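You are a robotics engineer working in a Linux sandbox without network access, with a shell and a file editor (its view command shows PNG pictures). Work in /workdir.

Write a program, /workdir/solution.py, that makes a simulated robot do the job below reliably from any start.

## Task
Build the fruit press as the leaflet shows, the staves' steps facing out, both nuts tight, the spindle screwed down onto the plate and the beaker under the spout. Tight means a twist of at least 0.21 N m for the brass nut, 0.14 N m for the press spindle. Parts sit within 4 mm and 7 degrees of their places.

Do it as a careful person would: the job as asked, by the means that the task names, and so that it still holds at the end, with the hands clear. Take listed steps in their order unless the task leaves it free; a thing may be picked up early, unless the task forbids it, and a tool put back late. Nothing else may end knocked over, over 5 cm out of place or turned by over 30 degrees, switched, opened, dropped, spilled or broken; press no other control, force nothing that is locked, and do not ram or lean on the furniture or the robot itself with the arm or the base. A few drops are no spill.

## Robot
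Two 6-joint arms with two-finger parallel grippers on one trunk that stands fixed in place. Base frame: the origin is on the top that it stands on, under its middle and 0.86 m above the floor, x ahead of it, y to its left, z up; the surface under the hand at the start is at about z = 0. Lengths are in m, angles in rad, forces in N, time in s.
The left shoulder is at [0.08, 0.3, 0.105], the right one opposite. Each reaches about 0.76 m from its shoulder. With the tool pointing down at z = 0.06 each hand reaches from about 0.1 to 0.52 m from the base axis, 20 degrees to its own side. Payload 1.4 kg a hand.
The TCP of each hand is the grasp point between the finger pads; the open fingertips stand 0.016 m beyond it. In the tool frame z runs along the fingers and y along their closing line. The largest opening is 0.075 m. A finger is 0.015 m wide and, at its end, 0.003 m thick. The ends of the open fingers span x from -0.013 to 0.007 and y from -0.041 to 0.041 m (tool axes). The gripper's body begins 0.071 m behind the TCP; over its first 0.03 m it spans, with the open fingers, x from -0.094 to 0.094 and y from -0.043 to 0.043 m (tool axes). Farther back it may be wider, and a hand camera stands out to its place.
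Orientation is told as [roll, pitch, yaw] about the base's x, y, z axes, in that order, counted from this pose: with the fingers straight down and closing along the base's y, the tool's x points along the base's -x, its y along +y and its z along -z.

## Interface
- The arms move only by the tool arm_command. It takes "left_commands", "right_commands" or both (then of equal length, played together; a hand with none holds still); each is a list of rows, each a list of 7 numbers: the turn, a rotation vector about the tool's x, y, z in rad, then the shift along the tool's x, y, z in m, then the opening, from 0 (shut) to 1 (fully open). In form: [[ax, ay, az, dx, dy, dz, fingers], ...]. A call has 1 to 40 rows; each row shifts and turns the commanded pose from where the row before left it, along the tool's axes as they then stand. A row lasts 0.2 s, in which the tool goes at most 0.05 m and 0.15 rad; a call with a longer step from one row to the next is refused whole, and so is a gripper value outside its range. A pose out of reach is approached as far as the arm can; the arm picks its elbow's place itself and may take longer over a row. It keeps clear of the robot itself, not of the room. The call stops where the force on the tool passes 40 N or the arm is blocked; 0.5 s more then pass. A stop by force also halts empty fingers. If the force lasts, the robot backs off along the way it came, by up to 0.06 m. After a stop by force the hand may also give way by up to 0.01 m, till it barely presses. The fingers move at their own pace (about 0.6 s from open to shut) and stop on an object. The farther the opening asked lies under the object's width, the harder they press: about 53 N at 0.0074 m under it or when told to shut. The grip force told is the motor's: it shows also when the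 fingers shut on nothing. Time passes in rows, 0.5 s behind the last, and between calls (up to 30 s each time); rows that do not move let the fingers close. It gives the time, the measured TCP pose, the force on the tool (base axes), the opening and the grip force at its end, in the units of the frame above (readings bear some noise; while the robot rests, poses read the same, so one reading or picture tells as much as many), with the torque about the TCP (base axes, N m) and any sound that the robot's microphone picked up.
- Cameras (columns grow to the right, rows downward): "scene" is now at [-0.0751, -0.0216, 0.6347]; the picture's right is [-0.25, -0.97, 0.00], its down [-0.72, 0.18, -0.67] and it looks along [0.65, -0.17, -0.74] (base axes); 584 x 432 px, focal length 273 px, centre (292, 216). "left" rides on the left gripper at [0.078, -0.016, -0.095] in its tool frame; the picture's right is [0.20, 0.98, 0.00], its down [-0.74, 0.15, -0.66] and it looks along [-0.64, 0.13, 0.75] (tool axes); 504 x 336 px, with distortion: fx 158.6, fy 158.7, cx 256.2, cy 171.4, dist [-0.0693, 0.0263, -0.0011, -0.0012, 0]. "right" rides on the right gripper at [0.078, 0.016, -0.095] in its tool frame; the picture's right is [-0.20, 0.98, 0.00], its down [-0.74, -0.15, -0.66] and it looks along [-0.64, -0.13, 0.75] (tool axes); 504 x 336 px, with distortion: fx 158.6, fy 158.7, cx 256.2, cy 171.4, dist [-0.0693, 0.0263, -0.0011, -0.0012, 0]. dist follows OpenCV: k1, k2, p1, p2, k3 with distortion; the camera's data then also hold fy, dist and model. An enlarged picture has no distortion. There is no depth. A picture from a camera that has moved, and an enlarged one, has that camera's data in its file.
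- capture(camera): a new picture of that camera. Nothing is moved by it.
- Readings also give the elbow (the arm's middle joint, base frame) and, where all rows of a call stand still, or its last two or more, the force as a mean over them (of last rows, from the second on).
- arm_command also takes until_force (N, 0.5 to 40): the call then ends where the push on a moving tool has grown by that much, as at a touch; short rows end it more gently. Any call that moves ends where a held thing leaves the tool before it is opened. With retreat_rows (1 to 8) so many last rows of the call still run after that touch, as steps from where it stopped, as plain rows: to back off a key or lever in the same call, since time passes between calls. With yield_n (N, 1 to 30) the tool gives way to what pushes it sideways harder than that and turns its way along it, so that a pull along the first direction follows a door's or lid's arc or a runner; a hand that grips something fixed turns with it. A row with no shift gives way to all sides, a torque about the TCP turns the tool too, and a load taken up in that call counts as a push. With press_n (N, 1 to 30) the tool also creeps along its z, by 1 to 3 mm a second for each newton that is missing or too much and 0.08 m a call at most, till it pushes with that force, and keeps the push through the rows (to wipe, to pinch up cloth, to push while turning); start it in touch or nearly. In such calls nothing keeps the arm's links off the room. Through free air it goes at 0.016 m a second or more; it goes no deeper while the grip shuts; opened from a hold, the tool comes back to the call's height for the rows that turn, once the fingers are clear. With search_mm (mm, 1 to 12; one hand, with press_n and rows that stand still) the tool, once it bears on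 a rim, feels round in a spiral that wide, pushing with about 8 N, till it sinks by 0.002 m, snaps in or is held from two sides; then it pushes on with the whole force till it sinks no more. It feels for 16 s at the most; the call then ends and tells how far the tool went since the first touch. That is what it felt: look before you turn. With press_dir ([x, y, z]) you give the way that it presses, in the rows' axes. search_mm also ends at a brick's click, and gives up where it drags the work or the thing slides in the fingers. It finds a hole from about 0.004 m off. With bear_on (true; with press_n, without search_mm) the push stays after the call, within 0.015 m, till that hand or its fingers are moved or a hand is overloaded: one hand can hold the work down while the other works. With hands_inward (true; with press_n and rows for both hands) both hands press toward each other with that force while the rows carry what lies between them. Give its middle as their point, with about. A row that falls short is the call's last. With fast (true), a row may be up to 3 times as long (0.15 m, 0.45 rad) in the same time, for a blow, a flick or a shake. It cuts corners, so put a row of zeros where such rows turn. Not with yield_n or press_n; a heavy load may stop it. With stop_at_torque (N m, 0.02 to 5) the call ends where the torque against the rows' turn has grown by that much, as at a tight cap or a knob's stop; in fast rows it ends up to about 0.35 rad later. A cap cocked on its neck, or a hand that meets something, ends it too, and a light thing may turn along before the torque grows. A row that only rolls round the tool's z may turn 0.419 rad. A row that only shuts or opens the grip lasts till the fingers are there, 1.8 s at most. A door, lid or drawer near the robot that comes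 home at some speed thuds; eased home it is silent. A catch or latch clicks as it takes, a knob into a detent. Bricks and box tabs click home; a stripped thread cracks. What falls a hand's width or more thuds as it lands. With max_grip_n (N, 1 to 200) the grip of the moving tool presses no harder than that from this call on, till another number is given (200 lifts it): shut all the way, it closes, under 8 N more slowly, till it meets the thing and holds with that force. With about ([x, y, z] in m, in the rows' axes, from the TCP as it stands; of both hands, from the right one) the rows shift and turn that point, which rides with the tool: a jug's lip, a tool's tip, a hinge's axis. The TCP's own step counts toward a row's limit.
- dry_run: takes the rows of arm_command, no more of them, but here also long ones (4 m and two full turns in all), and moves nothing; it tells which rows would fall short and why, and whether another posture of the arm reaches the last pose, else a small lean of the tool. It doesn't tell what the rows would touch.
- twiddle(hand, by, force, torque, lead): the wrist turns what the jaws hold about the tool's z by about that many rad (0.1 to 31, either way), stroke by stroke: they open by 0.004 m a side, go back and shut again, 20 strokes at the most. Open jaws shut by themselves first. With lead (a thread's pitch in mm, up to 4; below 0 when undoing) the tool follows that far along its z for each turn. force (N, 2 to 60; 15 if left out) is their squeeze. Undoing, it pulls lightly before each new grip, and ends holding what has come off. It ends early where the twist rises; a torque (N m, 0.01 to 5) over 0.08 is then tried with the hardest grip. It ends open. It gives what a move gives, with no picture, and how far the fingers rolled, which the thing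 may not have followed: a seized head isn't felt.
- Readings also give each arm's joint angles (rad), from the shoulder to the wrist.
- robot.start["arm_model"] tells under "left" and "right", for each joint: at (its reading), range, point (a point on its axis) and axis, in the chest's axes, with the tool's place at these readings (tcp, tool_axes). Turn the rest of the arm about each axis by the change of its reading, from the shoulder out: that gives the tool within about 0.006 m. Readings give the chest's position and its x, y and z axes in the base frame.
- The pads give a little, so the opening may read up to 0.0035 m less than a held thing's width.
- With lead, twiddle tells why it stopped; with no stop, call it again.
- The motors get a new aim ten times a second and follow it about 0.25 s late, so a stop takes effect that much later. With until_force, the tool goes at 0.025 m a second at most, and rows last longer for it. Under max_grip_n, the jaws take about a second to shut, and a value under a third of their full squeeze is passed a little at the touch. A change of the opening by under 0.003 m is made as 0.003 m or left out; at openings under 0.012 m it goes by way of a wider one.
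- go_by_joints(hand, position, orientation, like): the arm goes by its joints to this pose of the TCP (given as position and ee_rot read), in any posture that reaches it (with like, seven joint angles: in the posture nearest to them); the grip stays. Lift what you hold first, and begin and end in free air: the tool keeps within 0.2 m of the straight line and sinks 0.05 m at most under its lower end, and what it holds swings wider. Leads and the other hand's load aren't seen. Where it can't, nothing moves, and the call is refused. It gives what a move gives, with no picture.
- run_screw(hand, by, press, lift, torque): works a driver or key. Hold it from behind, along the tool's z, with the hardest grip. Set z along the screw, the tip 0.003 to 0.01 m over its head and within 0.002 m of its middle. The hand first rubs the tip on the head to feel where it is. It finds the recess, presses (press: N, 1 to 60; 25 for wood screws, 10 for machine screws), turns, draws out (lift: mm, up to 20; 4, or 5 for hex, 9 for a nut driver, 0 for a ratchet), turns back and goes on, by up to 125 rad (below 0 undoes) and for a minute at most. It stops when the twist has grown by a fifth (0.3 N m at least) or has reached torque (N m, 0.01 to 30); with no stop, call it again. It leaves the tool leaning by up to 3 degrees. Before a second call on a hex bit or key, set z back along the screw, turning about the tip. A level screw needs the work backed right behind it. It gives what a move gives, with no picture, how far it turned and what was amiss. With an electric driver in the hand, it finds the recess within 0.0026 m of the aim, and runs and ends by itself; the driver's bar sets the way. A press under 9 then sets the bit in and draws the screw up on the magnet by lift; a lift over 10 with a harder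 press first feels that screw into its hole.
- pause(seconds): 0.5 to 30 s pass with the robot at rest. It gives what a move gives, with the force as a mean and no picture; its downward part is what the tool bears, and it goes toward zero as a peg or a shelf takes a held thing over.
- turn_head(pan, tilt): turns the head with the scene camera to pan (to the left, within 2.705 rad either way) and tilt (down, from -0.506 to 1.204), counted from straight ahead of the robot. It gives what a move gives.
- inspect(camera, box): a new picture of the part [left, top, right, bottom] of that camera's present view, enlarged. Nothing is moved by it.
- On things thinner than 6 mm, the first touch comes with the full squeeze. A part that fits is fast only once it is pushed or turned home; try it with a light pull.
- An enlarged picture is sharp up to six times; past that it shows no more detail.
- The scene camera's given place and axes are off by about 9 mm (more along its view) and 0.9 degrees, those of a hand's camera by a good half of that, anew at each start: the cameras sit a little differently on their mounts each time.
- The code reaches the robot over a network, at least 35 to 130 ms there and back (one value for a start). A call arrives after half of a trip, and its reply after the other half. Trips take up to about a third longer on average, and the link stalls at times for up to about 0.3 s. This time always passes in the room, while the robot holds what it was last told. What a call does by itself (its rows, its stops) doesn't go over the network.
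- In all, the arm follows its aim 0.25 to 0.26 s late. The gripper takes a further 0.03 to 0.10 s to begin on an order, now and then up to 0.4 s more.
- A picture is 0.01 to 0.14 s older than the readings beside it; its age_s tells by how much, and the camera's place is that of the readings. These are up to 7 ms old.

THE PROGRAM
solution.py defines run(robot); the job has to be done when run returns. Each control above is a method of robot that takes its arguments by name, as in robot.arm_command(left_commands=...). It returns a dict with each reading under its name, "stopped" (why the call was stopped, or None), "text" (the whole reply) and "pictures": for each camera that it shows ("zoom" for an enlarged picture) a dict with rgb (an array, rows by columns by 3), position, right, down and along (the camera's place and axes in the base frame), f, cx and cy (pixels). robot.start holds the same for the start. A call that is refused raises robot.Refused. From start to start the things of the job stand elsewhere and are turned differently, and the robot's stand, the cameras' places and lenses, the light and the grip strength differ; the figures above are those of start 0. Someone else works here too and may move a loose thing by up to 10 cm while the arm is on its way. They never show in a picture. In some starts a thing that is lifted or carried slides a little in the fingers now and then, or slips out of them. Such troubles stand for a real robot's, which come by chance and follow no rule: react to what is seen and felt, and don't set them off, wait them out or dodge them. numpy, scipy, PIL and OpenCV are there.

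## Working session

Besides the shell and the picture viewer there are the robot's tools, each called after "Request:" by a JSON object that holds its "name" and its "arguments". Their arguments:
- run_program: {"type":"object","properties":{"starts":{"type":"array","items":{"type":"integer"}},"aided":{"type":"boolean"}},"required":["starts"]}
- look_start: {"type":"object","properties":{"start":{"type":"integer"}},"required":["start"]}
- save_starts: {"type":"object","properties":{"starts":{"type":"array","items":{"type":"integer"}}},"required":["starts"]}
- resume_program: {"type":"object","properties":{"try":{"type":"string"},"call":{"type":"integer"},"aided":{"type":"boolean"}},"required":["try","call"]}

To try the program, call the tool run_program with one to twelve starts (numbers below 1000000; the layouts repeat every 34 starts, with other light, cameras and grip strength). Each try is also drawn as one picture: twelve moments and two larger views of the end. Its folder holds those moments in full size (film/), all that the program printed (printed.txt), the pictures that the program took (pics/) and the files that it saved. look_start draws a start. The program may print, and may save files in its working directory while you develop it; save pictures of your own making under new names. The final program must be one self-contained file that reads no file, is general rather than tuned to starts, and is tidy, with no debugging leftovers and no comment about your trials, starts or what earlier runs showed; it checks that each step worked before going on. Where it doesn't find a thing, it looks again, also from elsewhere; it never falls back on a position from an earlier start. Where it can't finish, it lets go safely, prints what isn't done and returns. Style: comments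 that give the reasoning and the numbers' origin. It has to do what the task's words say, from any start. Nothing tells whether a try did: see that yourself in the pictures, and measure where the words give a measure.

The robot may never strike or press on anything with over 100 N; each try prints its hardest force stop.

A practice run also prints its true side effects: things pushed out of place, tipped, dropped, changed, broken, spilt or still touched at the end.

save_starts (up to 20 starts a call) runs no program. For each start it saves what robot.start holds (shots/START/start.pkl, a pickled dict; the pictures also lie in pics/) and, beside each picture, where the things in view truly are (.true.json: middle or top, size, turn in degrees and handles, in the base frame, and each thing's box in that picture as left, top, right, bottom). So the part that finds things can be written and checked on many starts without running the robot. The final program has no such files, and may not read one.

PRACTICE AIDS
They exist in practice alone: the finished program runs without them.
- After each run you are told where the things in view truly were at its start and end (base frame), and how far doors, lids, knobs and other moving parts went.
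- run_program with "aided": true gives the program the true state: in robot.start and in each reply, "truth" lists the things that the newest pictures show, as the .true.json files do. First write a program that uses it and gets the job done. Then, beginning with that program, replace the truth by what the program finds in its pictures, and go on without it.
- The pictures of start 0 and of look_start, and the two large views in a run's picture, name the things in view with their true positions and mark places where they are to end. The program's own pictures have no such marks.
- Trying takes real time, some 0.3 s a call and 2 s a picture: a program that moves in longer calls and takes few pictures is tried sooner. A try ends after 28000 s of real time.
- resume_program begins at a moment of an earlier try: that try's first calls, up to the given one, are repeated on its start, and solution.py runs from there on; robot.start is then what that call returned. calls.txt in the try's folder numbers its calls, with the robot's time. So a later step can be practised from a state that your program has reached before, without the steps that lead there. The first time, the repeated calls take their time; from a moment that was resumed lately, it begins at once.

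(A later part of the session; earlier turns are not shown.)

View /workdir/runs/018_start37/film.png

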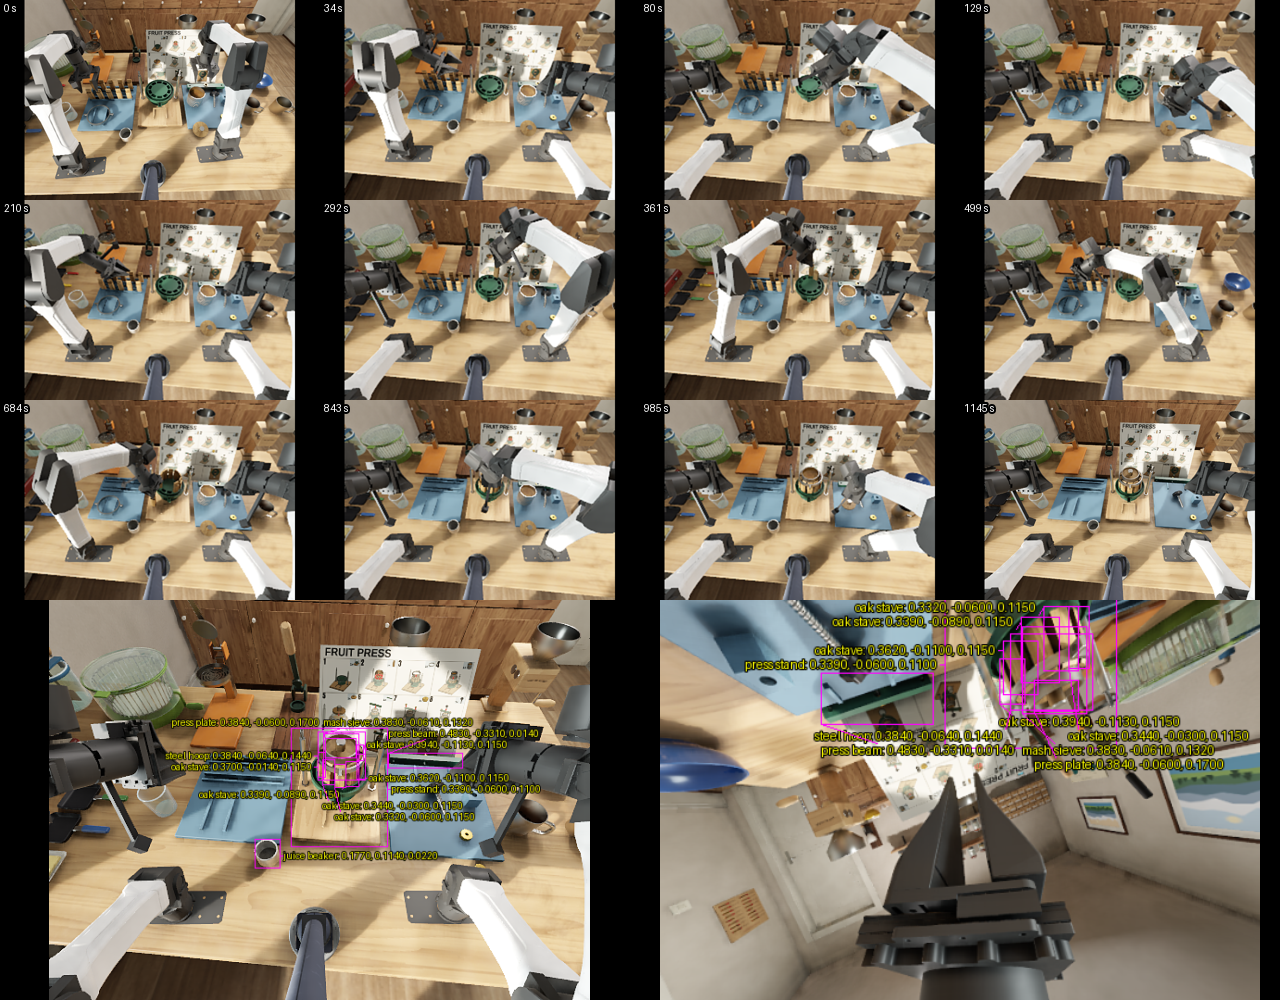

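```bash
cd /workdir && cat src/i_plan.py src/l_job.py
```

```text
# ---------------------------------------------------------------- choosing how to carry a part

# A grip is the tool's pose in the part's axes, the part's width there and a liking from 0 to 1.
# A place is the list of poses that a part passes on its way in: the first in free air, the last at rest.
Grip = collections.namedtuple("Grip", "tool width liking")
Move = collections.namedtuple("Move", "score arm grip place home")
# The fingers come in by so much wider than the part, and from so high; they leave with less to spare.
SPARE, HOVER, RELEASE = 15 * MM, 25 * MM, 8 * MM


def grips(point, headings, tilts, best_tilt, width, liking=1.0):
    """Grips at a point (mm). The fingers lean from straight down toward a heading (degrees), and
    close across it. The hand's camera hangs under them, or rides on top where the tilt is negative."""
    return [Grip(shift(*np.multiply(point, MM)) @ rot_z(heading * DEG) @ rot_y(-tilt * DEG) @ FINGERS_DOWN @ inv(PINCH),
                 width * MM, liking / (1 + ((tilt - best_tilt) / 50) ** 2)) for heading in headings for tilt in tilts]


# The wrist cannot point straight down at the press's height, so all grips are tilted.
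GRIPS = {
    "stave": (grips((3, 0, 73), (90, -90), [*range(-30, 65, 5), -90, -60, -45, 80, 100, 120], 28, 8.7)
              + grips((2, 0, 72), (0, 180), range(-30, 61, 10), 30, 23.8, 0.5)
              + grips((-3, 0, 50), (0,), range(40, 141, 10), 60, 23.8, 0.3)
              + grips((3, 0, 50), (180,), range(40, 141, 10), 60, 23.8, 0.3)
              + grips((-3, 0, 50), (180,), range(-120, -29, 15), -45, 23.8, 0.3)
              + grips((3, 0, 50), (0,), range(-120, -29, 15), -45, 23.8, 0.3)),
    "hoop": grips((0, 69, 8), (90, -90), range(-40, 56, 5), 25, 7.6),
    "sieve": grips((0, 39.9, 76), (0, 180), range(-20, 81, 10), 35, 3.4),
    "plate": grips((0, 0, 28), (0,), range(-45, 81, 5), 30, 22),
    "beam": ([grip for y, liking in ((0, 1.0), (14, 0.9), (28, 0.8), (50, 0.5))
              for grip in grips((0, y, 9), (90, -90), range(10, 66, 5), 40, 28.4, liking)]
             + grips((0, 0, 26.5), range(0, 180, 15), range(30, 51, 5), 35, 24.2, 0.4)),
    "nut": (grips((0, 0, 12), (0,), [-120, -105, -90, -75, -60, *range(-45, 101, 5), 115, 125], 40, 28.2)
            + grips((0, 0, 12), (7.5,), range(-42, 0, 5), 40, 28.2)
            + grips((0, 0, 4), (0,), [*range(-150, -40, 15), 120, 135, 150], 0, 28.2)
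            + [grip._replace(tool=rot_x(np.pi / 2) @ grip.tool) for grip in grips((0, 7, 7), (0, 180), (0,), 0, 14, 0.3)]),
    "spindle": (grips((0, 0, 83), range(0, 60, 15), range(-120, 121, 10), 60, 50)
                + [grip for z in (25, 54) for side in (1, -1)
                   for grip in grips((0, 0, z), range(0, 60, 15), side * np.arange(40, 141, 10), 0, 11, z / 100)]),
    "beaker": (grips((0, 0, 32), (0,), range(-40, 61, 10), 30, 54)
               + grips((0, 25.4, 35), (0, 180), range(-40, 51, 10), 25, 3.2, 0.6)),
}


def high(thing, table):
    """The grips by which a part can be put in. The low ones only serve to turn it over."""
    return [grip for grip in table if (grip.tool @ PINCH)[2, 3] > {"stave": 60, "nut": 8, "spindle": 70}.get(thing.name, -9) * MM]


def from_above(T, height=HOVER):
    return np.stack([shift(z=height) @ T, T], -3)


class Planner(Eyes):
    def ease(self, arm, thing, places, table, spare):
        """For each place, each of the thing's alike turns and each grip of the table: from 0, where
        the arm cannot do it, to the grip's liking, where joints and fingers have room to spare."""
        tools = np.moveaxis(places[:, :, None, None] @ thing.alike[:, None] @ np.array([g.tool for g in table]), 1, 3)
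        postures = arm.posture_for(tools)
        widths, likings = np.array([grip[1:] for grip in table]).T
        score, obstacles = np.zeros(tools.shape[:3]), self.obstacles(arm, [thing], True)
        for width in set(widths):
            ok = (freedom(postures).min(-1) > 0) & (widths == width)
            if ok.any():
                free = freedom(arm.readings_at(postures[ok])).min(-1)
                room = np.concatenate([self.room(arm, some, width + spare, obstacles, 4 * MM) for some in np.array_split(
                    postures[ok].reshape(-1, 6), 1 + ok.sum() // 200)]).reshape(len(free), -1).min(-1)
                score[ok] = (1 - np.exp((0.04 - free).clip(None, 0) / 0.12)) * np.sqrt(room.clip(0) / (4 * MM))
                # Reaching far across is disliked, and so is a posture that has failed before.
                first = postures[ok][:, 0]
                score[ok] *= (1 - 0.4 * (first[:, 0] - 0.7).clip(0)) * 0.2 ** (cdist(first, arm.barred) < 0.25).sum(1)
        return score * likings

    def holds(self, thing):
        """For each arm the grips by which it has the thing or could take it, liked as they are easy."""
        if isinstance(thing.parent, Arm):
            return {thing.parent: [Grip(inv(thing.value), thing.parent.width, 1.0)]}
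        table, holds = GRIPS[thing.name], {}
        lift = 2 * HOVER if thing is self.spindle and lean_of(thing.pose) < 0.5 else HOVER
        for arm in self.arms.values():
            ease = self.ease(arm, thing, from_above(thing.pose, lift)[None], table, SPARE)[0].T
            holds[arm] = [Grip(thing.alike[e.argmax()] @ grip.tool, grip.width, e.max())
                          for grip, e in zip(table, ease) if e.any()]
        return holds

    def best_move(self, thing, holds, places, worth=None):
        """The easiest move to one of the places; those with a worth are stops on the way."""
        best = Move(0.0, None, None, None, False)
        for arm, table in holds.items():
            table = high(thing, table) if worth is None else table
            if table and len(places):
                score = self.ease(arm, thing, places, table, RELEASE if worth is None else SPARE)
                score *= 1 if worth is None else worth[:, None, None]
                p, a, g = np.unravel_index(score.argmax(), score.shape)
                if score.max() > best.score:
                    best = Move(score.max(), arm, table[g], places[p] @ thing.alike[a], worth is None)
        return best

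    def spots(self, thing):
        """Free, flat places where the thing can be set down, upright or the way it last lay.
        A nut that lay upside down is righted by way of its side."""
        rng, height_at, count = self.belief.rng, self.heights(), 2500
        downs = [down for down, _ in RESTS[thing.name]]
        lay = thing.down if isinstance(thing.parent, Arm) else -thing.pose[2, :3]
        last = np.argmax([(thing.alike[:, :3, :3] @ down @ lay).max() for down in downs])
        # What it may stand on is lowered out of the way; loose parts have to be kept off however flat they are.
        obstacles = ([(shape, shift(z=-0.02) @ T) for shape, T in self.obstacles(self.arms["left"], [thing])[:-1]]
                     + [(part.shape, part.pose) for part in self.parts if part.found and part is not thing])
        skin = thing.shape.skin()[::4]
        spots = []
        for down in downs[:last + 1] if thing.round else {downs[0], downs[last]}:
            lying = resting(down) @ shift(*-thing.shape.middle())
            corners = np.concatenate([apply(lying, solid.corners) for solid in thing.shape.solids])
            footprint = np.mgrid[-1:1:9j, -1:1:9j, 0:1].reshape(3, -1).T * (abs(corners).max(0) + 8 * MM)
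            floors = pose(place=rng.uniform((0.14, -0.42, 0), (0.46, 0.42, 0), (count, 3))) @ rot_z(rng.uniform(0, 7, count))
            ground = height_at(footprint @ np.swapaxes(floors[:, :3, :3], 1, 2) + floors[:, None, :3, 3])
            floors[:, 2, 3] = ground[:, 0] - corners[:, 2].min()
            poses = floors[(np.ptp(ground, axis=1) < MM) & (ground[:, 0] < (BOARD_TOP + 1) * MM)][:500] @ lying
            clear = clearance(moved_balls(poses, skin), obstacles, 0.014, -1) >= 0.014 if len(poses) else []
            spots += list(poses[clear][:max(240 // len(thing.alike), 25)])
        return from_above(np.reshape(spots, (-1, 4, 4)))

    def onward(self, thing, spots, places, usable):
        """For each spot, how easily one of the usable grips then takes the thing on to one of the places."""
        worth = np.zeros(len(spots))
        for arm in self.arms.values() if len(spots) and len(places) else ():
            ease = self.ease(arm, thing, places, usable, RELEASE).max((0, 1))
            table = [usable[i]._replace(liking=ease[i]) for i in np.argsort(-ease)[:12] if ease[i] > 0]
            if table:
                worth = np.maximum(worth, self.ease(arm, thing, spots, table, SPARE).max((1, 2)))
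        return worth

    def plan(self, things, places):
        """Which of the things to move next, and how: straight to one of the places or, where that is
        awkward, to a spot from which another grip or the other arm does better."""
        holds = {thing: self.holds(thing) for thing in things}
        moves = {thing: self.best_move(thing, holds[thing], places) for thing in things}
        chosen = max(things, key=lambda thing: moves[thing].score)
        if moves[chosen].score > 0.2:
            return chosen, moves[chosen]
        # The detour is spent on the one that is least likely to go straight anywhere else.
        likings = {thing: [grip.liking for table in holds[thing].values() for grip in table] for thing in things}
        thing = max(things, key=lambda thing: (min(max(likings[thing], default=0), 0.25), -sum(likings[thing])))
        spots = self.spots(thing)
        for usable in (high(thing, GRIPS[thing.name]), GRIPS[thing.name]):
            worth = self.onward(thing, spots, places, usable)
            relay = self.best_move(thing, holds[thing], spots[worth > 0], worth[worth > 0])
            if moves[chosen].score > 0.3 * relay.score:
                return chosen, moves[chosen]
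            if relay.score > 0:
                return thing, relay
            places = spots[worth > 0.3 * worth.max(initial=0)][:40]
        # Before the next try it is looked at anew, and the hand may go closer to the arms' feet.
        self.lost += [thing] * (not thing.parent)
        self.berth = max(self.berth - 5, 10)
        raise Trouble("no grip takes the %s to its place" % thing.name)


# ---------------------------------------------------------------- the job

HOOP_SEAT = shift(z=(SLOT_FLOOR + STEP_HEIGHT) * MM) @ rot_z(np.pi / 2)
SIEVE_SEAT, PLATE_SEAT = shift(z=RING_TOP * MM), shift(z=(RING_TOP + MASH_HEIGHT) * MM)
BEAM_SEAT, BEAKER_SEAT = shift(z=POST_TOP * MM), shift(BEAKER_X * MM, 0, BOARD_TOP * MM)
STAVE_TOP, SIEVE_TOP = (SLOT_FLOOR + STAVE_HEIGHT) * MM, (RING_TOP + 82) * MM


class Job(Screws):
    def __init__(self, robot):
        super().__init__(robot)
        self.tight = []

    def persist(self, step, *arguments):
        """Take a step, and after a mishap take it again."""
        for _ in range(5):
            try:
                return step(*arguments)
            except Trouble:
                with contextlib.suppress(Trouble):
                    self.recover()
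        return step(*arguments)

    def recover(self):
        """After a mishap: see what has become of a load, and free the fingers that carry nothing."""
        for arm in self.arms.values():
            if arm.held and arm.width < 0.8 * MM:
                self.lost.append(arm.held)
                arm.held.hand_to(None)
                arm.held.found, arm.held.fell, arm.held = False, True, None
            if not arm.held and arm.opening < max(arm.width - 3 * MM, MM):
                self.send(arm, [arm.eased(8 * MM), arm.width + SPARE])
            self.rise(arm)
            if arm.held in self.lost:
                self.lost = [thing for thing in self.lost if thing is not arm.held]
                if not self.regain(arm):
                    self.put_away(arm)
        if self.stand in self.lost:
            self.review([self.stand])

    def put_away(self, arm):
        """Set a load down on any free spot, by feel."""
        if arm.held:
            spots = self.spots(arm.held)
            move = self.best_move(arm.held, self.holds(arm.held), spots, np.ones(len(spots)))
            if not move.score:
                raise Trouble("there is no room to set the %s down" % arm.held.name)
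            self.set_down(arm, move.place, False)

    def prepare(self):
        self.persist(self.survey)
        for arm in self.arms.values():
            self.persist(self.calibrate, arm)
        self.persist(self.find, [self.sieve, self.plate, self.beaker, self.spindle, *self.nuts], (), 7)

    def offset(self, thing, seat):
        """The shift of its middle from its seat, and its turn. A screwed part may face any way."""
        T, middle = inv(self.stand.pose @ seat) @ thing.pose, thing.shape.middle()
        if thing.round or thing.name in THREADS:
            return apply(T, middle) - middle, lean_of(T)
        return apply(T, middle) - middle, norm(turn_of((T @ thing.alike)[:, :3, :3]), axis=1).min()

    def sits(self, thing, seat, safely=True):
        """Whether it is within the 4 mm and 7 degrees that the task allows, or safely so. Until it is
        tight, a screwed part may be anywhere along its thread."""
        off, turned = self.offset(thing, seat)
        if thing.name in THREADS and thing not in self.tight:
            return self.entered(thing, seat, [shift(z=THREADS[thing.name].length + ABOVE)])
        return thing.found and norm(off) < (4 - 0.7 * safely) * MM and turned < (7 - safely) * DEG

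    def entered(self, thing, seat, way):
        """Whether it is past the mouth of its opening, if not yet home."""
        (off, turned), start = self.offset(thing, seat), way[0][:3, 3]
        return (thing.found and norm(off) < norm(start) - ABOVE - MM and norm(np.cross(off, unit(start))) < ASTRAY
                and turned < 15 * DEG)

    @staticmethod
    @contextlib.contextmanager
    def attempt(arm, tool):
        """What fails from this pose of the tool is next tried from another."""
        try:
            yield
        except Trouble:
            arm.barred = np.r_[arm.barred, [np.nan_to_num(arm.posture_for(tool))]]
            raise

    def install(self, things, seat, way, put_in):
        """Bring one of the things to its seat, which is given in the stand's axes. The way lists
        poses in the seat's axes that must be within reach; put_in goes on from the first."""
        things = [thing for thing in things if thing not in self.seats]
        self.berth = BERTH
        for arm in self.arms.values():
            arm.barred = arm.barred[:1]
        for moves in range(8):
            self.persist(self.advance, things, seat, way, put_in)
            for thing in things:
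                if self.sits(thing, seat, moves < 5):
                    thing.hand_to(self.stand)
                    self.seats[thing] = seat
                    return thing
        raise Trouble("the %s does not come to sit in its place" % things[0].name)

    def advance(self, things, seat, way, put_in):
        """Move one of the things once: to its seat if that can be done, else to a better spot."""
        def places():
            return self.stand.pose @ seat @ np.array(way)[None]

        held = [thing for thing in things if isinstance(thing.parent, Arm)]
        if not held:
            self.review(things, [self.stand.pose @ seat])
            for thing in things:
                if self.sits(thing, seat):
                    return
                if self.entered(thing, seat, way):
                    return self.finish(*self.take_again(thing, seat), seat, way, put_in)
            thing, move = self.plan([thing for thing in things if thing.found], places())
            with self.attempt(move.arm, shift(z=HOVER) @ thing.pose @ move.grip.tool):
                self.pick(move.arm, thing, move.grip)
            held = [thing]
        thing, move = self.plan(held, places())
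        self.park(self.other(move.arm))
        with self.attempt(move.arm, move.place[0] @ move.grip.tool):
            if not move.home:
                return self.set_down(move.arm, move.place)
            self.travel(move.arm, move.arm.posture_for(move.place[0] @ move.grip.tool))
            self.finish(move.arm, seat @ inv(places()[0, -1]) @ move.place[-1], seat, way, put_in)

    def take_again(self, thing, seat):
        """Grip a part that hangs in its opening by its highest side; gives the arm and the part's goal."""
        goal = min(seat @ thing.alike, key=lambda T: norm(gap(self.stand.pose @ T, thing.pose)))
        raised = (thing.pose - self.stand.pose @ goal)[2]
        options = [(grip.liking * max(raised @ (grip.tool @ PINCH)[:, 3], MM) ** 2, arm, grip)
                   for arm, table in self.holds(thing).items() for grip in table]
        if not options:
            raise Trouble("the %s is stuck where no hand can grip it" % thing.name)
        _, arm, grip = max(options, key=lambda option: option[0])
        self.grasp(arm, thing, grip)
        return arm, goal

    def finish(self, arm, goal, seat, way, put_in):
        """A part that is half way in is let go whatever happens: carried off, it would drag the stand along."""
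        thing = arm.held
        try:
            put_in(arm, goal)
        except Trouble:
            if arm.width < 0.8 * MM or not self.entered(thing, seat, way):
                raise
        self.let_go(arm, self.stand, RELEASE)
        self.watch([self.stand, thing], thing.corners())

    def lower_in(self, things, seat, mouth, tolerance):
        """Install a part that goes straight down into an opening, whose mouth is at that height."""
        depth = mouth - seat[2, 3]

        def put_in(arm, goal):
            self.watch_joint(arm, np.eye(4), 1)
            self.insert(arm, lambda h: shift(z=depth + h) @ goal, np.eye(4), depth, tolerance)

        self.install(things, seat, [shift(z=depth + ABOVE), np.eye(4)], put_in)

    def fit_staves(self):
        # From far to near, so that those already in hide the next slot from neither camera.
        for slot in (4, 5, 3, 6, 7, 2, 8, 1, 9, 0):
            self.lower_in(self.staves, slot_pose(slot), RING_TOP * MM, 0.5 * MM)

    def fit_hoop(self):
        self.lower_in([self.hoop], HOOP_SEAT, STAVE_TOP, MM)

    def fit_sieve(self):
        self.lower_in([self.sieve], SIEVE_SEAT, STAVE_TOP, MM)

    def fit_plate(self):
        self.lower_in([self.plate], shift(*apply(self.sieve.value, 0.07 * UP)[:2]) @ PLATE_SEAT, SIEVE_TOP, MM)

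    def fit_beam(self):
        """It goes on aslant, one hole at a time: the first stud then is a pivot for finding the second."""
        depth, first_in = (STUD_TOP - POST_TOP) * MM, 5 * MM

        def put_in(arm, goal):
            def slanted(first, first_height, second_height):
                slope = (first_height - second_height) / (2 * first[1, 3])
                return goal @ first @ shift(z=depth + first_height) @ rot_x(slope) @ inv(first)

            def comfort(first):
                tool = self.stand.pose @ slanted(first, 0.012, 0.024) @ inv(self.beam.value)
                nearness = np.sign(first[1, 3] * (inv(self.beam.value) @ PINCH)[1, 3])
                return min(freedom(arm.readings_at(arm.posture_for(tool))), 0.08) + 0.005 * nearness

            near = max((shift(y=end * POST_Y * MM) for end in (1, -1)), key=comfort)
            self.attend(self.other(arm), apply(self.stand.pose, UP * STUD_TOP * MM), 0.18)
            self.watch_joint(arm, near, 1)
            self.insert(arm, lambda h: slanted(near, h, h + 2.4 * first_in), near, first_in, 0.5 * MM)
            self.insert(arm, lambda h: slanted(near, min(h, -first_in), h), inv(near), depth, 0.5 * MM)

        self.install([self.beam], BEAM_SEAT, [shift(z=depth + ABOVE), np.eye(4)], put_in)

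    def screw_on(self, things, seat):
        mouth = shift(z=THREADS[things[0].name].length)
        way = [shift(z=ABOVE) @ mouth, *(mouth @ rot_z(np.linspace(0, -FIRST_STROKE, 5))), mouth]
        for last_try in (False, True):
            thing = self.install(things, seat, way, self.start_thread)
            try:
                self.persist(self.screw_down, thing, seat)
                return self.tight.append(thing)
            except Trouble:
                if last_try:
                    raise
                del self.seats[thing]

    def fit_nuts(self):
        for y in (-POST_Y, POST_Y):
            self.screw_on(self.nuts, shift(0, y * MM, (POST_TOP + BEAM_HEIGHT) * MM))

    def fit_spindle(self):
        self.screw_on([self.spindle], shift(*self.beam.value[:2, 3] / 2, PLATE_TOP * MM))

    def set_beaker(self):
        """The spout is too low to lift it over the guide, so it slides in from the open end."""
        def put_in(arm, goal):
            def tool(back, height):
                return self.stand.pose @ shift(-back, 0, height) @ goal @ inv(self.beaker.value)

            self.watch_joint(arm, np.eye(4), 1)
            start = self.offset(self.beaker, BEAKER_SEAT)[0]
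            if start[0] < -0.02:
                for height in (0.012, 0.005):
                    self.slide(arm, tool(0.04, height), self.beaker.value, gain=STEER)
                self.watch_joint(arm, np.eye(4), 0.2)
            for back in np.minimum((0.028, 0.016, 0.006, 0.001), abs(start[0])):
                self.slide(arm, tool(back, 0.003), self.beaker.value, 0.006, STEER)
            self.settle(arm, tool(0.0005, 0.003), self.beaker.value, 1.2 * MM)
            self.sink(arm, shift(z=-6 * MM), PINCH, 2 * MM)

        self.install([self.beaker], BEAKER_SEAT, [shift(-0.04, 0, 0.025), shift(-0.04), np.eye(4)], put_in)

    def check(self):
        """Look the whole press over, with the hands out of the way."""
        for arm in self.arms.values():
            self.park(arm)
        for thing in self.seats:
            self.unsettle(thing, 0.3)
        self.watch([self.stand], np.concatenate([thing.corners() for thing in self.seats]))
        for thing, seat in self.seats.items():
            if not self.sits(thing, seat, False):
                raise Trouble("the %s has left its place" % thing.name)

    def withdraw(self):
        """Put down whatever is held and take the hands away, as far as each of that works."""
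        with contextlib.suppress(Trouble):
            self.recover()
        for arm in self.arms.values():
            with contextlib.suppress(Trouble):
                self.persist(self.put_away, arm)
            with contextlib.suppress(Trouble):
                if arm.held:
                    self.let_go(arm, None, SPARE)
                self.park(arm)


def run(robot):
    job = Job(robot)
    steps = [("finding the parts", job.prepare), ("staves", job.fit_staves), ("hoop", job.fit_hoop),
             ("sieve", job.fit_sieve), ("plate", job.fit_plate), ("beam", job.fit_beam), ("nuts", job.fit_nuts),
             ("spindle", job.fit_spindle), ("beaker", job.set_beaker), ("last look", lambda: job.persist(job.check))]
    try:
        while steps:
            steps[0][1]()
            del steps[0]
        print("The press is built.")
    except Trouble as trouble:
        print("Gave up: %s. Not done: %s." % (trouble, ", ".join(name for name, _ in steps)))
        job.withdraw()
```

```bash
cd /workdir && cat src/f_bench.py; grep -n "beam" runs/018_start37/log.txt | cut -c1-200 | head -20
```

```text
# ---------------------------------------------------------------- finding the things

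# The ways in which a part can rest: which of its directions points down, and after how many
# degrees about the upright it looks the same again (0: always). The spindle leans on knob and tip.
UPRIGHT = (0, 0, -1)
RESTS = {"stave": [(UPRIGHT, 360), ((1, 0, 0), 360), ((-1, 0, 0), 360), ((0, 1, 0), 360), ((0, -1, 0), 360)],
         "hoop": [(UPRIGHT, 180)],
         "sieve": [(UPRIGHT, 0), ((1, 0, 0), 360)],
         "plate": [(UPRIGHT, 0), ((0.67, 0, 0.74), 360)],
         "beam": [(UPRIGHT, 180), ((1, 0, 0), 360)],
         "nut": [(UPRIGHT, 0), ((1, 0, 0), 360), ((0, 0, 1), 0)],
         "spindle": [((*polar(0.968, roll), -0.25), 360) for roll in (0, 30)] + [((0, 0, 1), 60)],
         "beaker": [(UPRIGHT, 0), ((1, 0, 0), 360)]}
# A nut may also stand propped against a mat's edge.
USUAL_RESTS = {"nut": [*RESTS["nut"][:2], ((1, 0, -0.9), 360)], "spindle": RESTS["spindle"]}
# An outline that lies on its thing has an edge under 0.5 to 0.9 of its length, a misplaced one under 0.3.
SEEN, WELL_SEEN = 0.35, 0.58
# Clutter is easily taken for the outlines of these, so they have to show a further sign.
SIGNS = {"nut": View.brass, "spindle": View.thread, "stave": View.wood}
LEANS = np.array([(0, 0)] + [polar(np.tan(a * DEG), d) for a in (4, 8, 12, 16, 21, 27) for d in range(0, 360, 20)])


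def level(turn_degrees, shift_mm):
    """The spread of a thing that stands flat on something known."""
    return spread((0, 0, turn_degrees), (shift_mm, shift_mm, 0))


def resting(down):
    """The turn that makes this direction of a part point down."""
    down = unit(np.array(down, float))
    return pose(turn(unit(np.cross(down, -UP) + [1e-9, 0, 0]) * np.arccos(-down[2])))


def sign(thing, view, poses):
    return SIGNS[thing.name](view, poses) if thing.name in SIGNS else np.ones(len(poses))


def likeness(thing, views):
    """1 where any of the views shows the thing's sign at least half clearly, down to 0 where none does."""
    return min(2 * max(sign(thing, view, (inv(view.camera.pose) @ thing.pose)[None])[0] for view in views), 1)


class Bench:
    """The things on the bench and the cameras that see them."""

    def __init__(self, robot):
        self.robot, self.belief = robot, Belief()
        belief = self.belief
        self.arms = {hand: Arm(belief, hand, robot.start) for hand in SIDE}
        self.head = Frame(belief, None, camera_pose(robot.start["pictures"]["scene"]), np.zeros(6))
        self.cameras = {"scene": self.head, **{hand: arm.camera for hand, arm in self.arms.items()}}
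        self.stand = Thing(belief, "stand", stand_shape())
        self.mats = [Thing(belief, "mat", mat_shape(side), 1, 2.5) for side in SIDE]
        stave, nut = stave_shape(), nut_shape()
        self.staves = [Thing(belief, "stave", stave) for _ in range(10)]
        self.hoop = Thing(belief, "hoop", hoop_shape(), 2)
        self.sieve = Thing(belief, "sieve", sieve_shape(), ROUND)
        self.plate = Thing(belief, "plate", plate_shape(), ROUND)
        self.beam = Thing(belief, "beam", beam_shape(), 2)
        self.nuts = [Thing(belief, "nut", nut, ROUND, 1.3) for _ in range(2)]
        self.spindle = Thing(belief, "spindle", spindle_shape(), 6, 1.5)
        self.beaker = Thing(belief, "beaker", beaker_shape(), ROUND)
        self.parts = [*self.staves, self.hoop, self.sieve, self.plate, self.beam, self.beaker, self.spindle, *self.nuts]
        self.fixed = [self.stand, *self.mats]
        self.surroundings = surroundings_shape()

    def scenery(self, berth=0):
        return [(self.surroundings, self.mats[0].pose)] * self.mats[0].found + [(trunk_shape(berth), np.eye(4))]

    def heights(self):
        """A map of what things can rest on, in squares of 2 mm from x = 0 and y = -0.8 m on."""
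        top = np.zeros((800, 400), np.float32)
        layers = [(apply(thing.pose, solid.corners), solid) for thing in self.fixed + self.parts
                  if thing.found and (thing in self.fixed or thing.parent in self.fixed) for solid in thing.shape.solids]
        for corners, solid in sorted(layers, key=lambda layer: layer[0][:, 2].max()):
            outline = cv2.convexHull(np.rint((corners[:, :2] + [0, 0.8]) / (2 * MM)).astype(np.int32))
            cv2.drawContours(top, [outline], 0, float(corners[:, 2].max()), 2 if solid.bore > 0.02 else -1)
        return lambda p: top[np.rint(p[..., 1] / (2 * MM) + 400).astype(int).clip(0, 799),
                             np.rint(p[..., 0] / (2 * MM)).astype(int).clip(0, 399)]

    @staticmethod
    def settled(thing, poses, height_at):
        """The poses let down onto what is under them, leaning so that their middle lies lowest."""
        middle = thing.shape.middle()
        low = thing.shape.edges[thing.shape.edges[:, 6] == 0, :3] - middle
        low = low[np.argsort(low @ poses[0, 2, :3], kind="stable")[:len(low) // 4]]
        low = low[::1 + len(low) // 30] @ np.swapaxes(poses[:, :3, :3], 1, 2)
        centres = poses[:, :3, :] @ np.r_[middle, 1]
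        ground = height_at(low + centres[:, None])
        needed = ((ground - low[..., 2])[..., None] - low[..., :2] @ LEANS.T).max(1)
        lean = LEANS[(needed + 0.002 * norm(LEANS, axis=1)).argmin(1)] * (np.ptp(ground, axis=1) > MM)[:, None]
        centres[:, 2] = needed.min(1)
        return pose(turn(np.c_[lean[:, 1], -lean[:, 0], 0 * lean[:, 0]]) @ poses[:, :3, :3], centres) @ shift(*-middle)

    def in_sight(self, points, eyes, ignored):
        """For each eye, which of the points no solid hides."""
        seen = np.ones((len(eyes), len(points)), bool)
        for shape, T in [solid for frame in self.belief.frames if frame not in ignored for solid in frame.solids()]:
            local = apply(inv(T), points)
            seen &= [~shape.hides(local, eye) for eye in apply(inv(T), eyes)]
        return seen

    def open_to(self, view, thing, places):
        """The places that nothing hides. Where other brass or the mash shows, a nut could not be told."""
        eye = view.camera.pose[:3, 3]
        for part, height, radius in [(self.beam, BUSH_HEIGHT, 22), (self.sieve, MASH_HEIGHT, 48),
                                     *((nut, 8, 16) for nut in self.nuts)]:
            if thing in self.nuts and part.found:
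                decoy = Balls(np.r_[apply(part.pose, UP * height * MM), radius * MM][None])
                places = places[~decoy.hides(2 * places - eye, eye)]
        return places[self.in_sight(places, [eye], [part for part in self.parts if part.parent is thing])[0]]

    def candidates(self, thing, views, rests, area, step, height_at, yaws=None):
        """The poses in the area at which the views show most of the thing's outline."""
        middle, radius, low, high = thing.shape.middle(), thing.shape.radius(), area.min(0), area.max(0)
        grid = np.mgrid[low[0]:high[0]:step, low[1]:high[1]:step, 0:1].reshape(3, -1).T
        grid[:, 2] = height_at(grid)
        grid = grid[clearance(np.c_[grid + 0.02 * UP, 0 * grid[:, 0]][:, None], self.scenery(), MM) > -0.03]
        scored = []
        for down, period in rests:
            lying = resting(down) @ shift(*-middle)
            places = grid - UP * min(apply(lying, solid.corners)[:, 2].min() for solid in thing.shape.solids)
            count = int(period * DEG * radius / (1.5 * step)) + 1
            for view in views:
                back = inv(view.camera.pose)
                here = self.open_to(view, thing, places[view.holds(apply(back, places))])
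                for yaw in (np.arange(count) * period * DEG / count if yaws is None else yaws) if len(here) else ():
                    turned = rot_z(yaw) @ lying
                    poses = pose(back[:3, :3] @ turned[:3, :3], apply(back, here + turned[:3, 3]))
                    poses = poses[sign(thing, view, poses) > 0.35]
                    if len(poses):
                        central = pose(poses[0, :3, :3], poses[:, :3, 3].mean(0))
                        outline = Outline(view, thing.shape, central, [(thing.shape, central)], 0, whole=True)
                        poses = poses[np.argsort(-outline.scores(poses, 0.7 * step, 17))[:len(poses) // 12 + 20]]
                        score = outline.scores(poses, 0.7 * step) * sign(thing, view, poses)
                        scored += [(score[i], view.camera.pose @ poses[i]) for i in np.argsort(-score)[:40]]
        best = []
        for _, T in sorted(scored, key=lambda pair: -pair[0])[:600]:
            if len(best) < 8 and all(abs(apply(T, thing.shape.corners()) - apply(B, thing.shape.corners())).max()
                                     > 0.6 * radius for B in best):
                best.append(T)
        return best

    def best_fit(self, thing, views, guesses, faith=1.0):
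        """Keep the guess, a pose with its spread, that fits best; gives how well."""
        before, best = self.belief.saved(), (0.0, self.belief.saved())
        for T, sigma in guesses:
            thing.put(None, T, np.zeros(6))
            thing.loosen(sigma, pivot=apply(T, thing.shape.middle()))
            support, length = self.belief.fit(views, [thing], faith).get(thing, (0, 0))
            if thing in self.staves:
                support = min(support, 1.2 * self.belief.weakest(views, thing))
            score = support * length / (length + 5) * likeness(thing, views)
            if score > best[0] and self.has_room(thing):
                best = score, self.belief.saved()
            self.belief.restore(before)
        thing.found = best[0] > SEEN
        self.belief.restore(best[1] if thing.found else before)
        return best[0]

    def has_room(self, thing):
        """False where it would lie inside another thing, or is that thing itself."""
        points = apply(thing.pose, thing.shape.edges[:, :3] * 0.9 + 0.1 * thing.shape.middle())
        others = [(other.shape, other.pose) for other in self.fixed + self.parts if other.found and other is not thing]
        gaps = clearance(np.c_[points, 0 * points[:, 0]][:, None], others + self.scenery(), MM)
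        stand = apply(inv(thing.pose) @ self.stand.pose, self.stand.shape.edges[:, :3])
        around_post = thing in self.staves and np.sum(thing.shape.distance(stand, 0 * stand[:, 0], MM) < -4 * MM) > 3
        if np.mean(gaps < -0.4 * MM) > 0.4 or np.mean(gaps < -2.5 * MM) > 0.1 or around_post:
            return False
        return not any(
            other.found and other is not thing and norm(other.corners().mean(0) - points.mean(0)) < 0.013
            for other in self.parts if other.name == thing.name)

    def guesses(self, thing, views, rests, area):
        """The best candidates, each let down onto what is under it, with its spread."""
        height_at, rng = self.heights(), self.belief.rng
        step, middle = np.clip(thing.shape.radius() / 10, 3 * MM, 5 * MM), thing.shape.middle()
        guesses = []
        for T in self.candidates(thing, views, rests, area, step, height_at)[:8 if thing.name in SIGNS else 4]:
            T = T @ shift(*middle)
            view = max(views, key=lambda v: -norm(v.pixels((inv(v.camera.pose) @ T)[:3, 3]) - v.size / 2))
            back = inv(view.camera.pose)
            for sigma, slack in ((spread((0, 0, 6), 5), 2 * MM), (spread((0, 0, 2), 1.5), MM)):
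                level = nudged(T, rng.normal(size=(250, 6)) * sigma)
                poses = back @ self.settled(thing, level @ shift(*-middle), height_at)
                outline = Outline(view, thing.shape, poses[0], [(thing.shape, poses[0])], 0, whole=True)
                score = outline.scores(poses, slack) * (0.3 + sign(thing, view, poses)).clip(0, 1)
                T = level[score.argmax()]
            rest = view.camera.pose @ poses[score.argmax()]
            if abs(rest[2, :3]).max() > 0.9999:
                guesses.append((rest, spread((2, 2, 4), (3, 3, 1))))
            elif thing not in self.nuts or np.ptp(height_at(cloud(T[:3, 3], 0.012))) > MM:
                guesses.append((rest, spread(8, (5, 5, 3))))
        return guesses

    def search(self, thing, views, area, hints=()):
        """Find a part that rests anywhere among the points of the area, or sticks near one of the hinted poses.
        The odd ways of lying are easily mistaken, so they are only thought of after a fall."""
        before, rests = self.belief.saved(), RESTS[thing.name]
        guesses = [(T, spread((3, 3, 8), (2, 2, 5))) for T in hints]
        for some in (USUAL_RESTS.get(thing.name, rests[:1]), rests):
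            self.belief.restore(before)
            thing.found = False
            guesses += self.guesses(thing, views, some, area)
            score = self.best_fit(thing, views, guesses)
            if not thing.fell and (score > WELL_SEEN or thing not in self.staves):
                break
        return score

    def find_stand(self, view):
        self.stand.found = False
        guesses = self.candidates(self.stand, [view], [(UPRIGHT, 0)], np.array([(0.2, -0.35), (0.6, 0.35)]), 7 * MM,
                                  lambda p: 0, np.arange(-40, 41, 5) * DEG)
        return self.best_fit(self.stand, [view], [(T, level(4, 30)) for T in guesses[:3]], 0.005) > SEEN

    def find_mats(self, views):
        """The mats lie side by side with the stand between them; the staves stand between rails."""
        stand, (left, right), fit = self.stand, self.mats, self.belief.fit
        fit(views, [stand], 0.02)
        left.put(stand, shift(0.05, 0.272), spread((0, 0, 2), (25, 6, 0)), stand.pose[:3, :3])
        left.hand_to(None)
        for i, stave in enumerate(self.staves):
            stave.put(left, shift((i // 5 - 0.5) * 0.067, (2 - i % 5) * 0.052, MAT_TOP * MM), level(1, 0.6))
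        for faith in (0.001, 0.02):
            fit(views, [left, *self.staves], faith)
        right.put(left, shift(0, -0.544), level(0.3, 6))
        self.beam.put(right, shift(0.0335, 0, 0.022), level(0.5, 1))
        self.hoop.put(left, shift(-0.1465, 0.04, 0.02), level(2, 1.5))
        for faith in (0.001, 0.02):
            fit(views, [right, self.beam], faith)
        fit(views, [self.hoop], 0.02)
        return fit(views, [thing for thing in self.fixed + self.parts if thing.found])


1153:971 1012/1415/94 PLAN beam 13 right score 0.61 home w 28 tilt 45 [ -0. -14.   9.]
1156:975 1020/1420/95 look sr  beam 0.79/488 | 0.78 0.63 0.76 [-0.1  0.2 -0.1 -1.2 -1.9 -0.2]
1161:978 1022/1422/95 look r  beam 0.65/152 | 0.84 0.93 0.57 [ 0.  -0.1 -0.   0.1  0.1  0.5]
1166:983 1026/1427/95 look sr  beam 0.75/301 | 0.72 0.59 0.85 [ 0.2 -0.6  0.2  0.1 -0.5  0.4]
1167:983 1026/1427/95 PLAN beam 13 right score 0.88 home w 28 tilt 45 [ -0.1 -14.2   7.8]
1174:1004 1035/1448/101 SEARCH beam 15 0.59 [463.6 209.4  36.2] lean 113
1177:1008 1048/1456/102 SEARCH beam 2 0.55 [412.1 214.6  42.8] lean 97
1180:1011 1056/1461/103 look l  beam 0.89/205 |  [ -0.8  -4.2  -0.4 -19.9  -4.3  16.9]
1181:1011 1056/1461/103 TROUBLE no grip takes the beam to its place
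1186:1018 1066/1471/104 SEARCH beam 2 0.55 [383.8 224.5  26.7] lean 94
1189:1021 1072/1476/104 look l  beam 0.72/231 |  [ 0.1  2.8 -0.2  1.1 -5.1 -2.9]
1190:1021 1072/1476/105 TROUBLE no grip takes the beam to its place
1195:1028 1080/1485/106 SEARCH beam 2 0.56 [384.3 217.2  25.6] lean 93
1198:1031 1086/1490/106 look l  beam 0.50/221 |  [ 0.9  0.2  0.5  1.6  0.2 -0.1]
1199:1031 1086/1490/107 TROUBLE no grip takes the beam to its place
1204:1038 1098/1502/108 SEARCH beam 2 0.46 [420.2 209.6  24.1] lean 1
1207:1041 1104/1507/108 look l  beam 0.56/380 |  [ 0.6  7.5  0.  -4.1 -0.  -6. ]
1208:1041 1104/1507/108 PLAN beam 13 left score 0.36 home w 24 tilt 45 [ 0.   0.  26.5]
1211:1045 1109/1513/109 look sl MISSING beam 0.36/644 |  [ 0. -0. -0.  0.  0. -0.]
1212:1047 1109/1514/109 look sl  beam 0.37/628 | 0.79 0.91 [ 0.4  2.2  0.3 -6.4  2.2  0.7]
```

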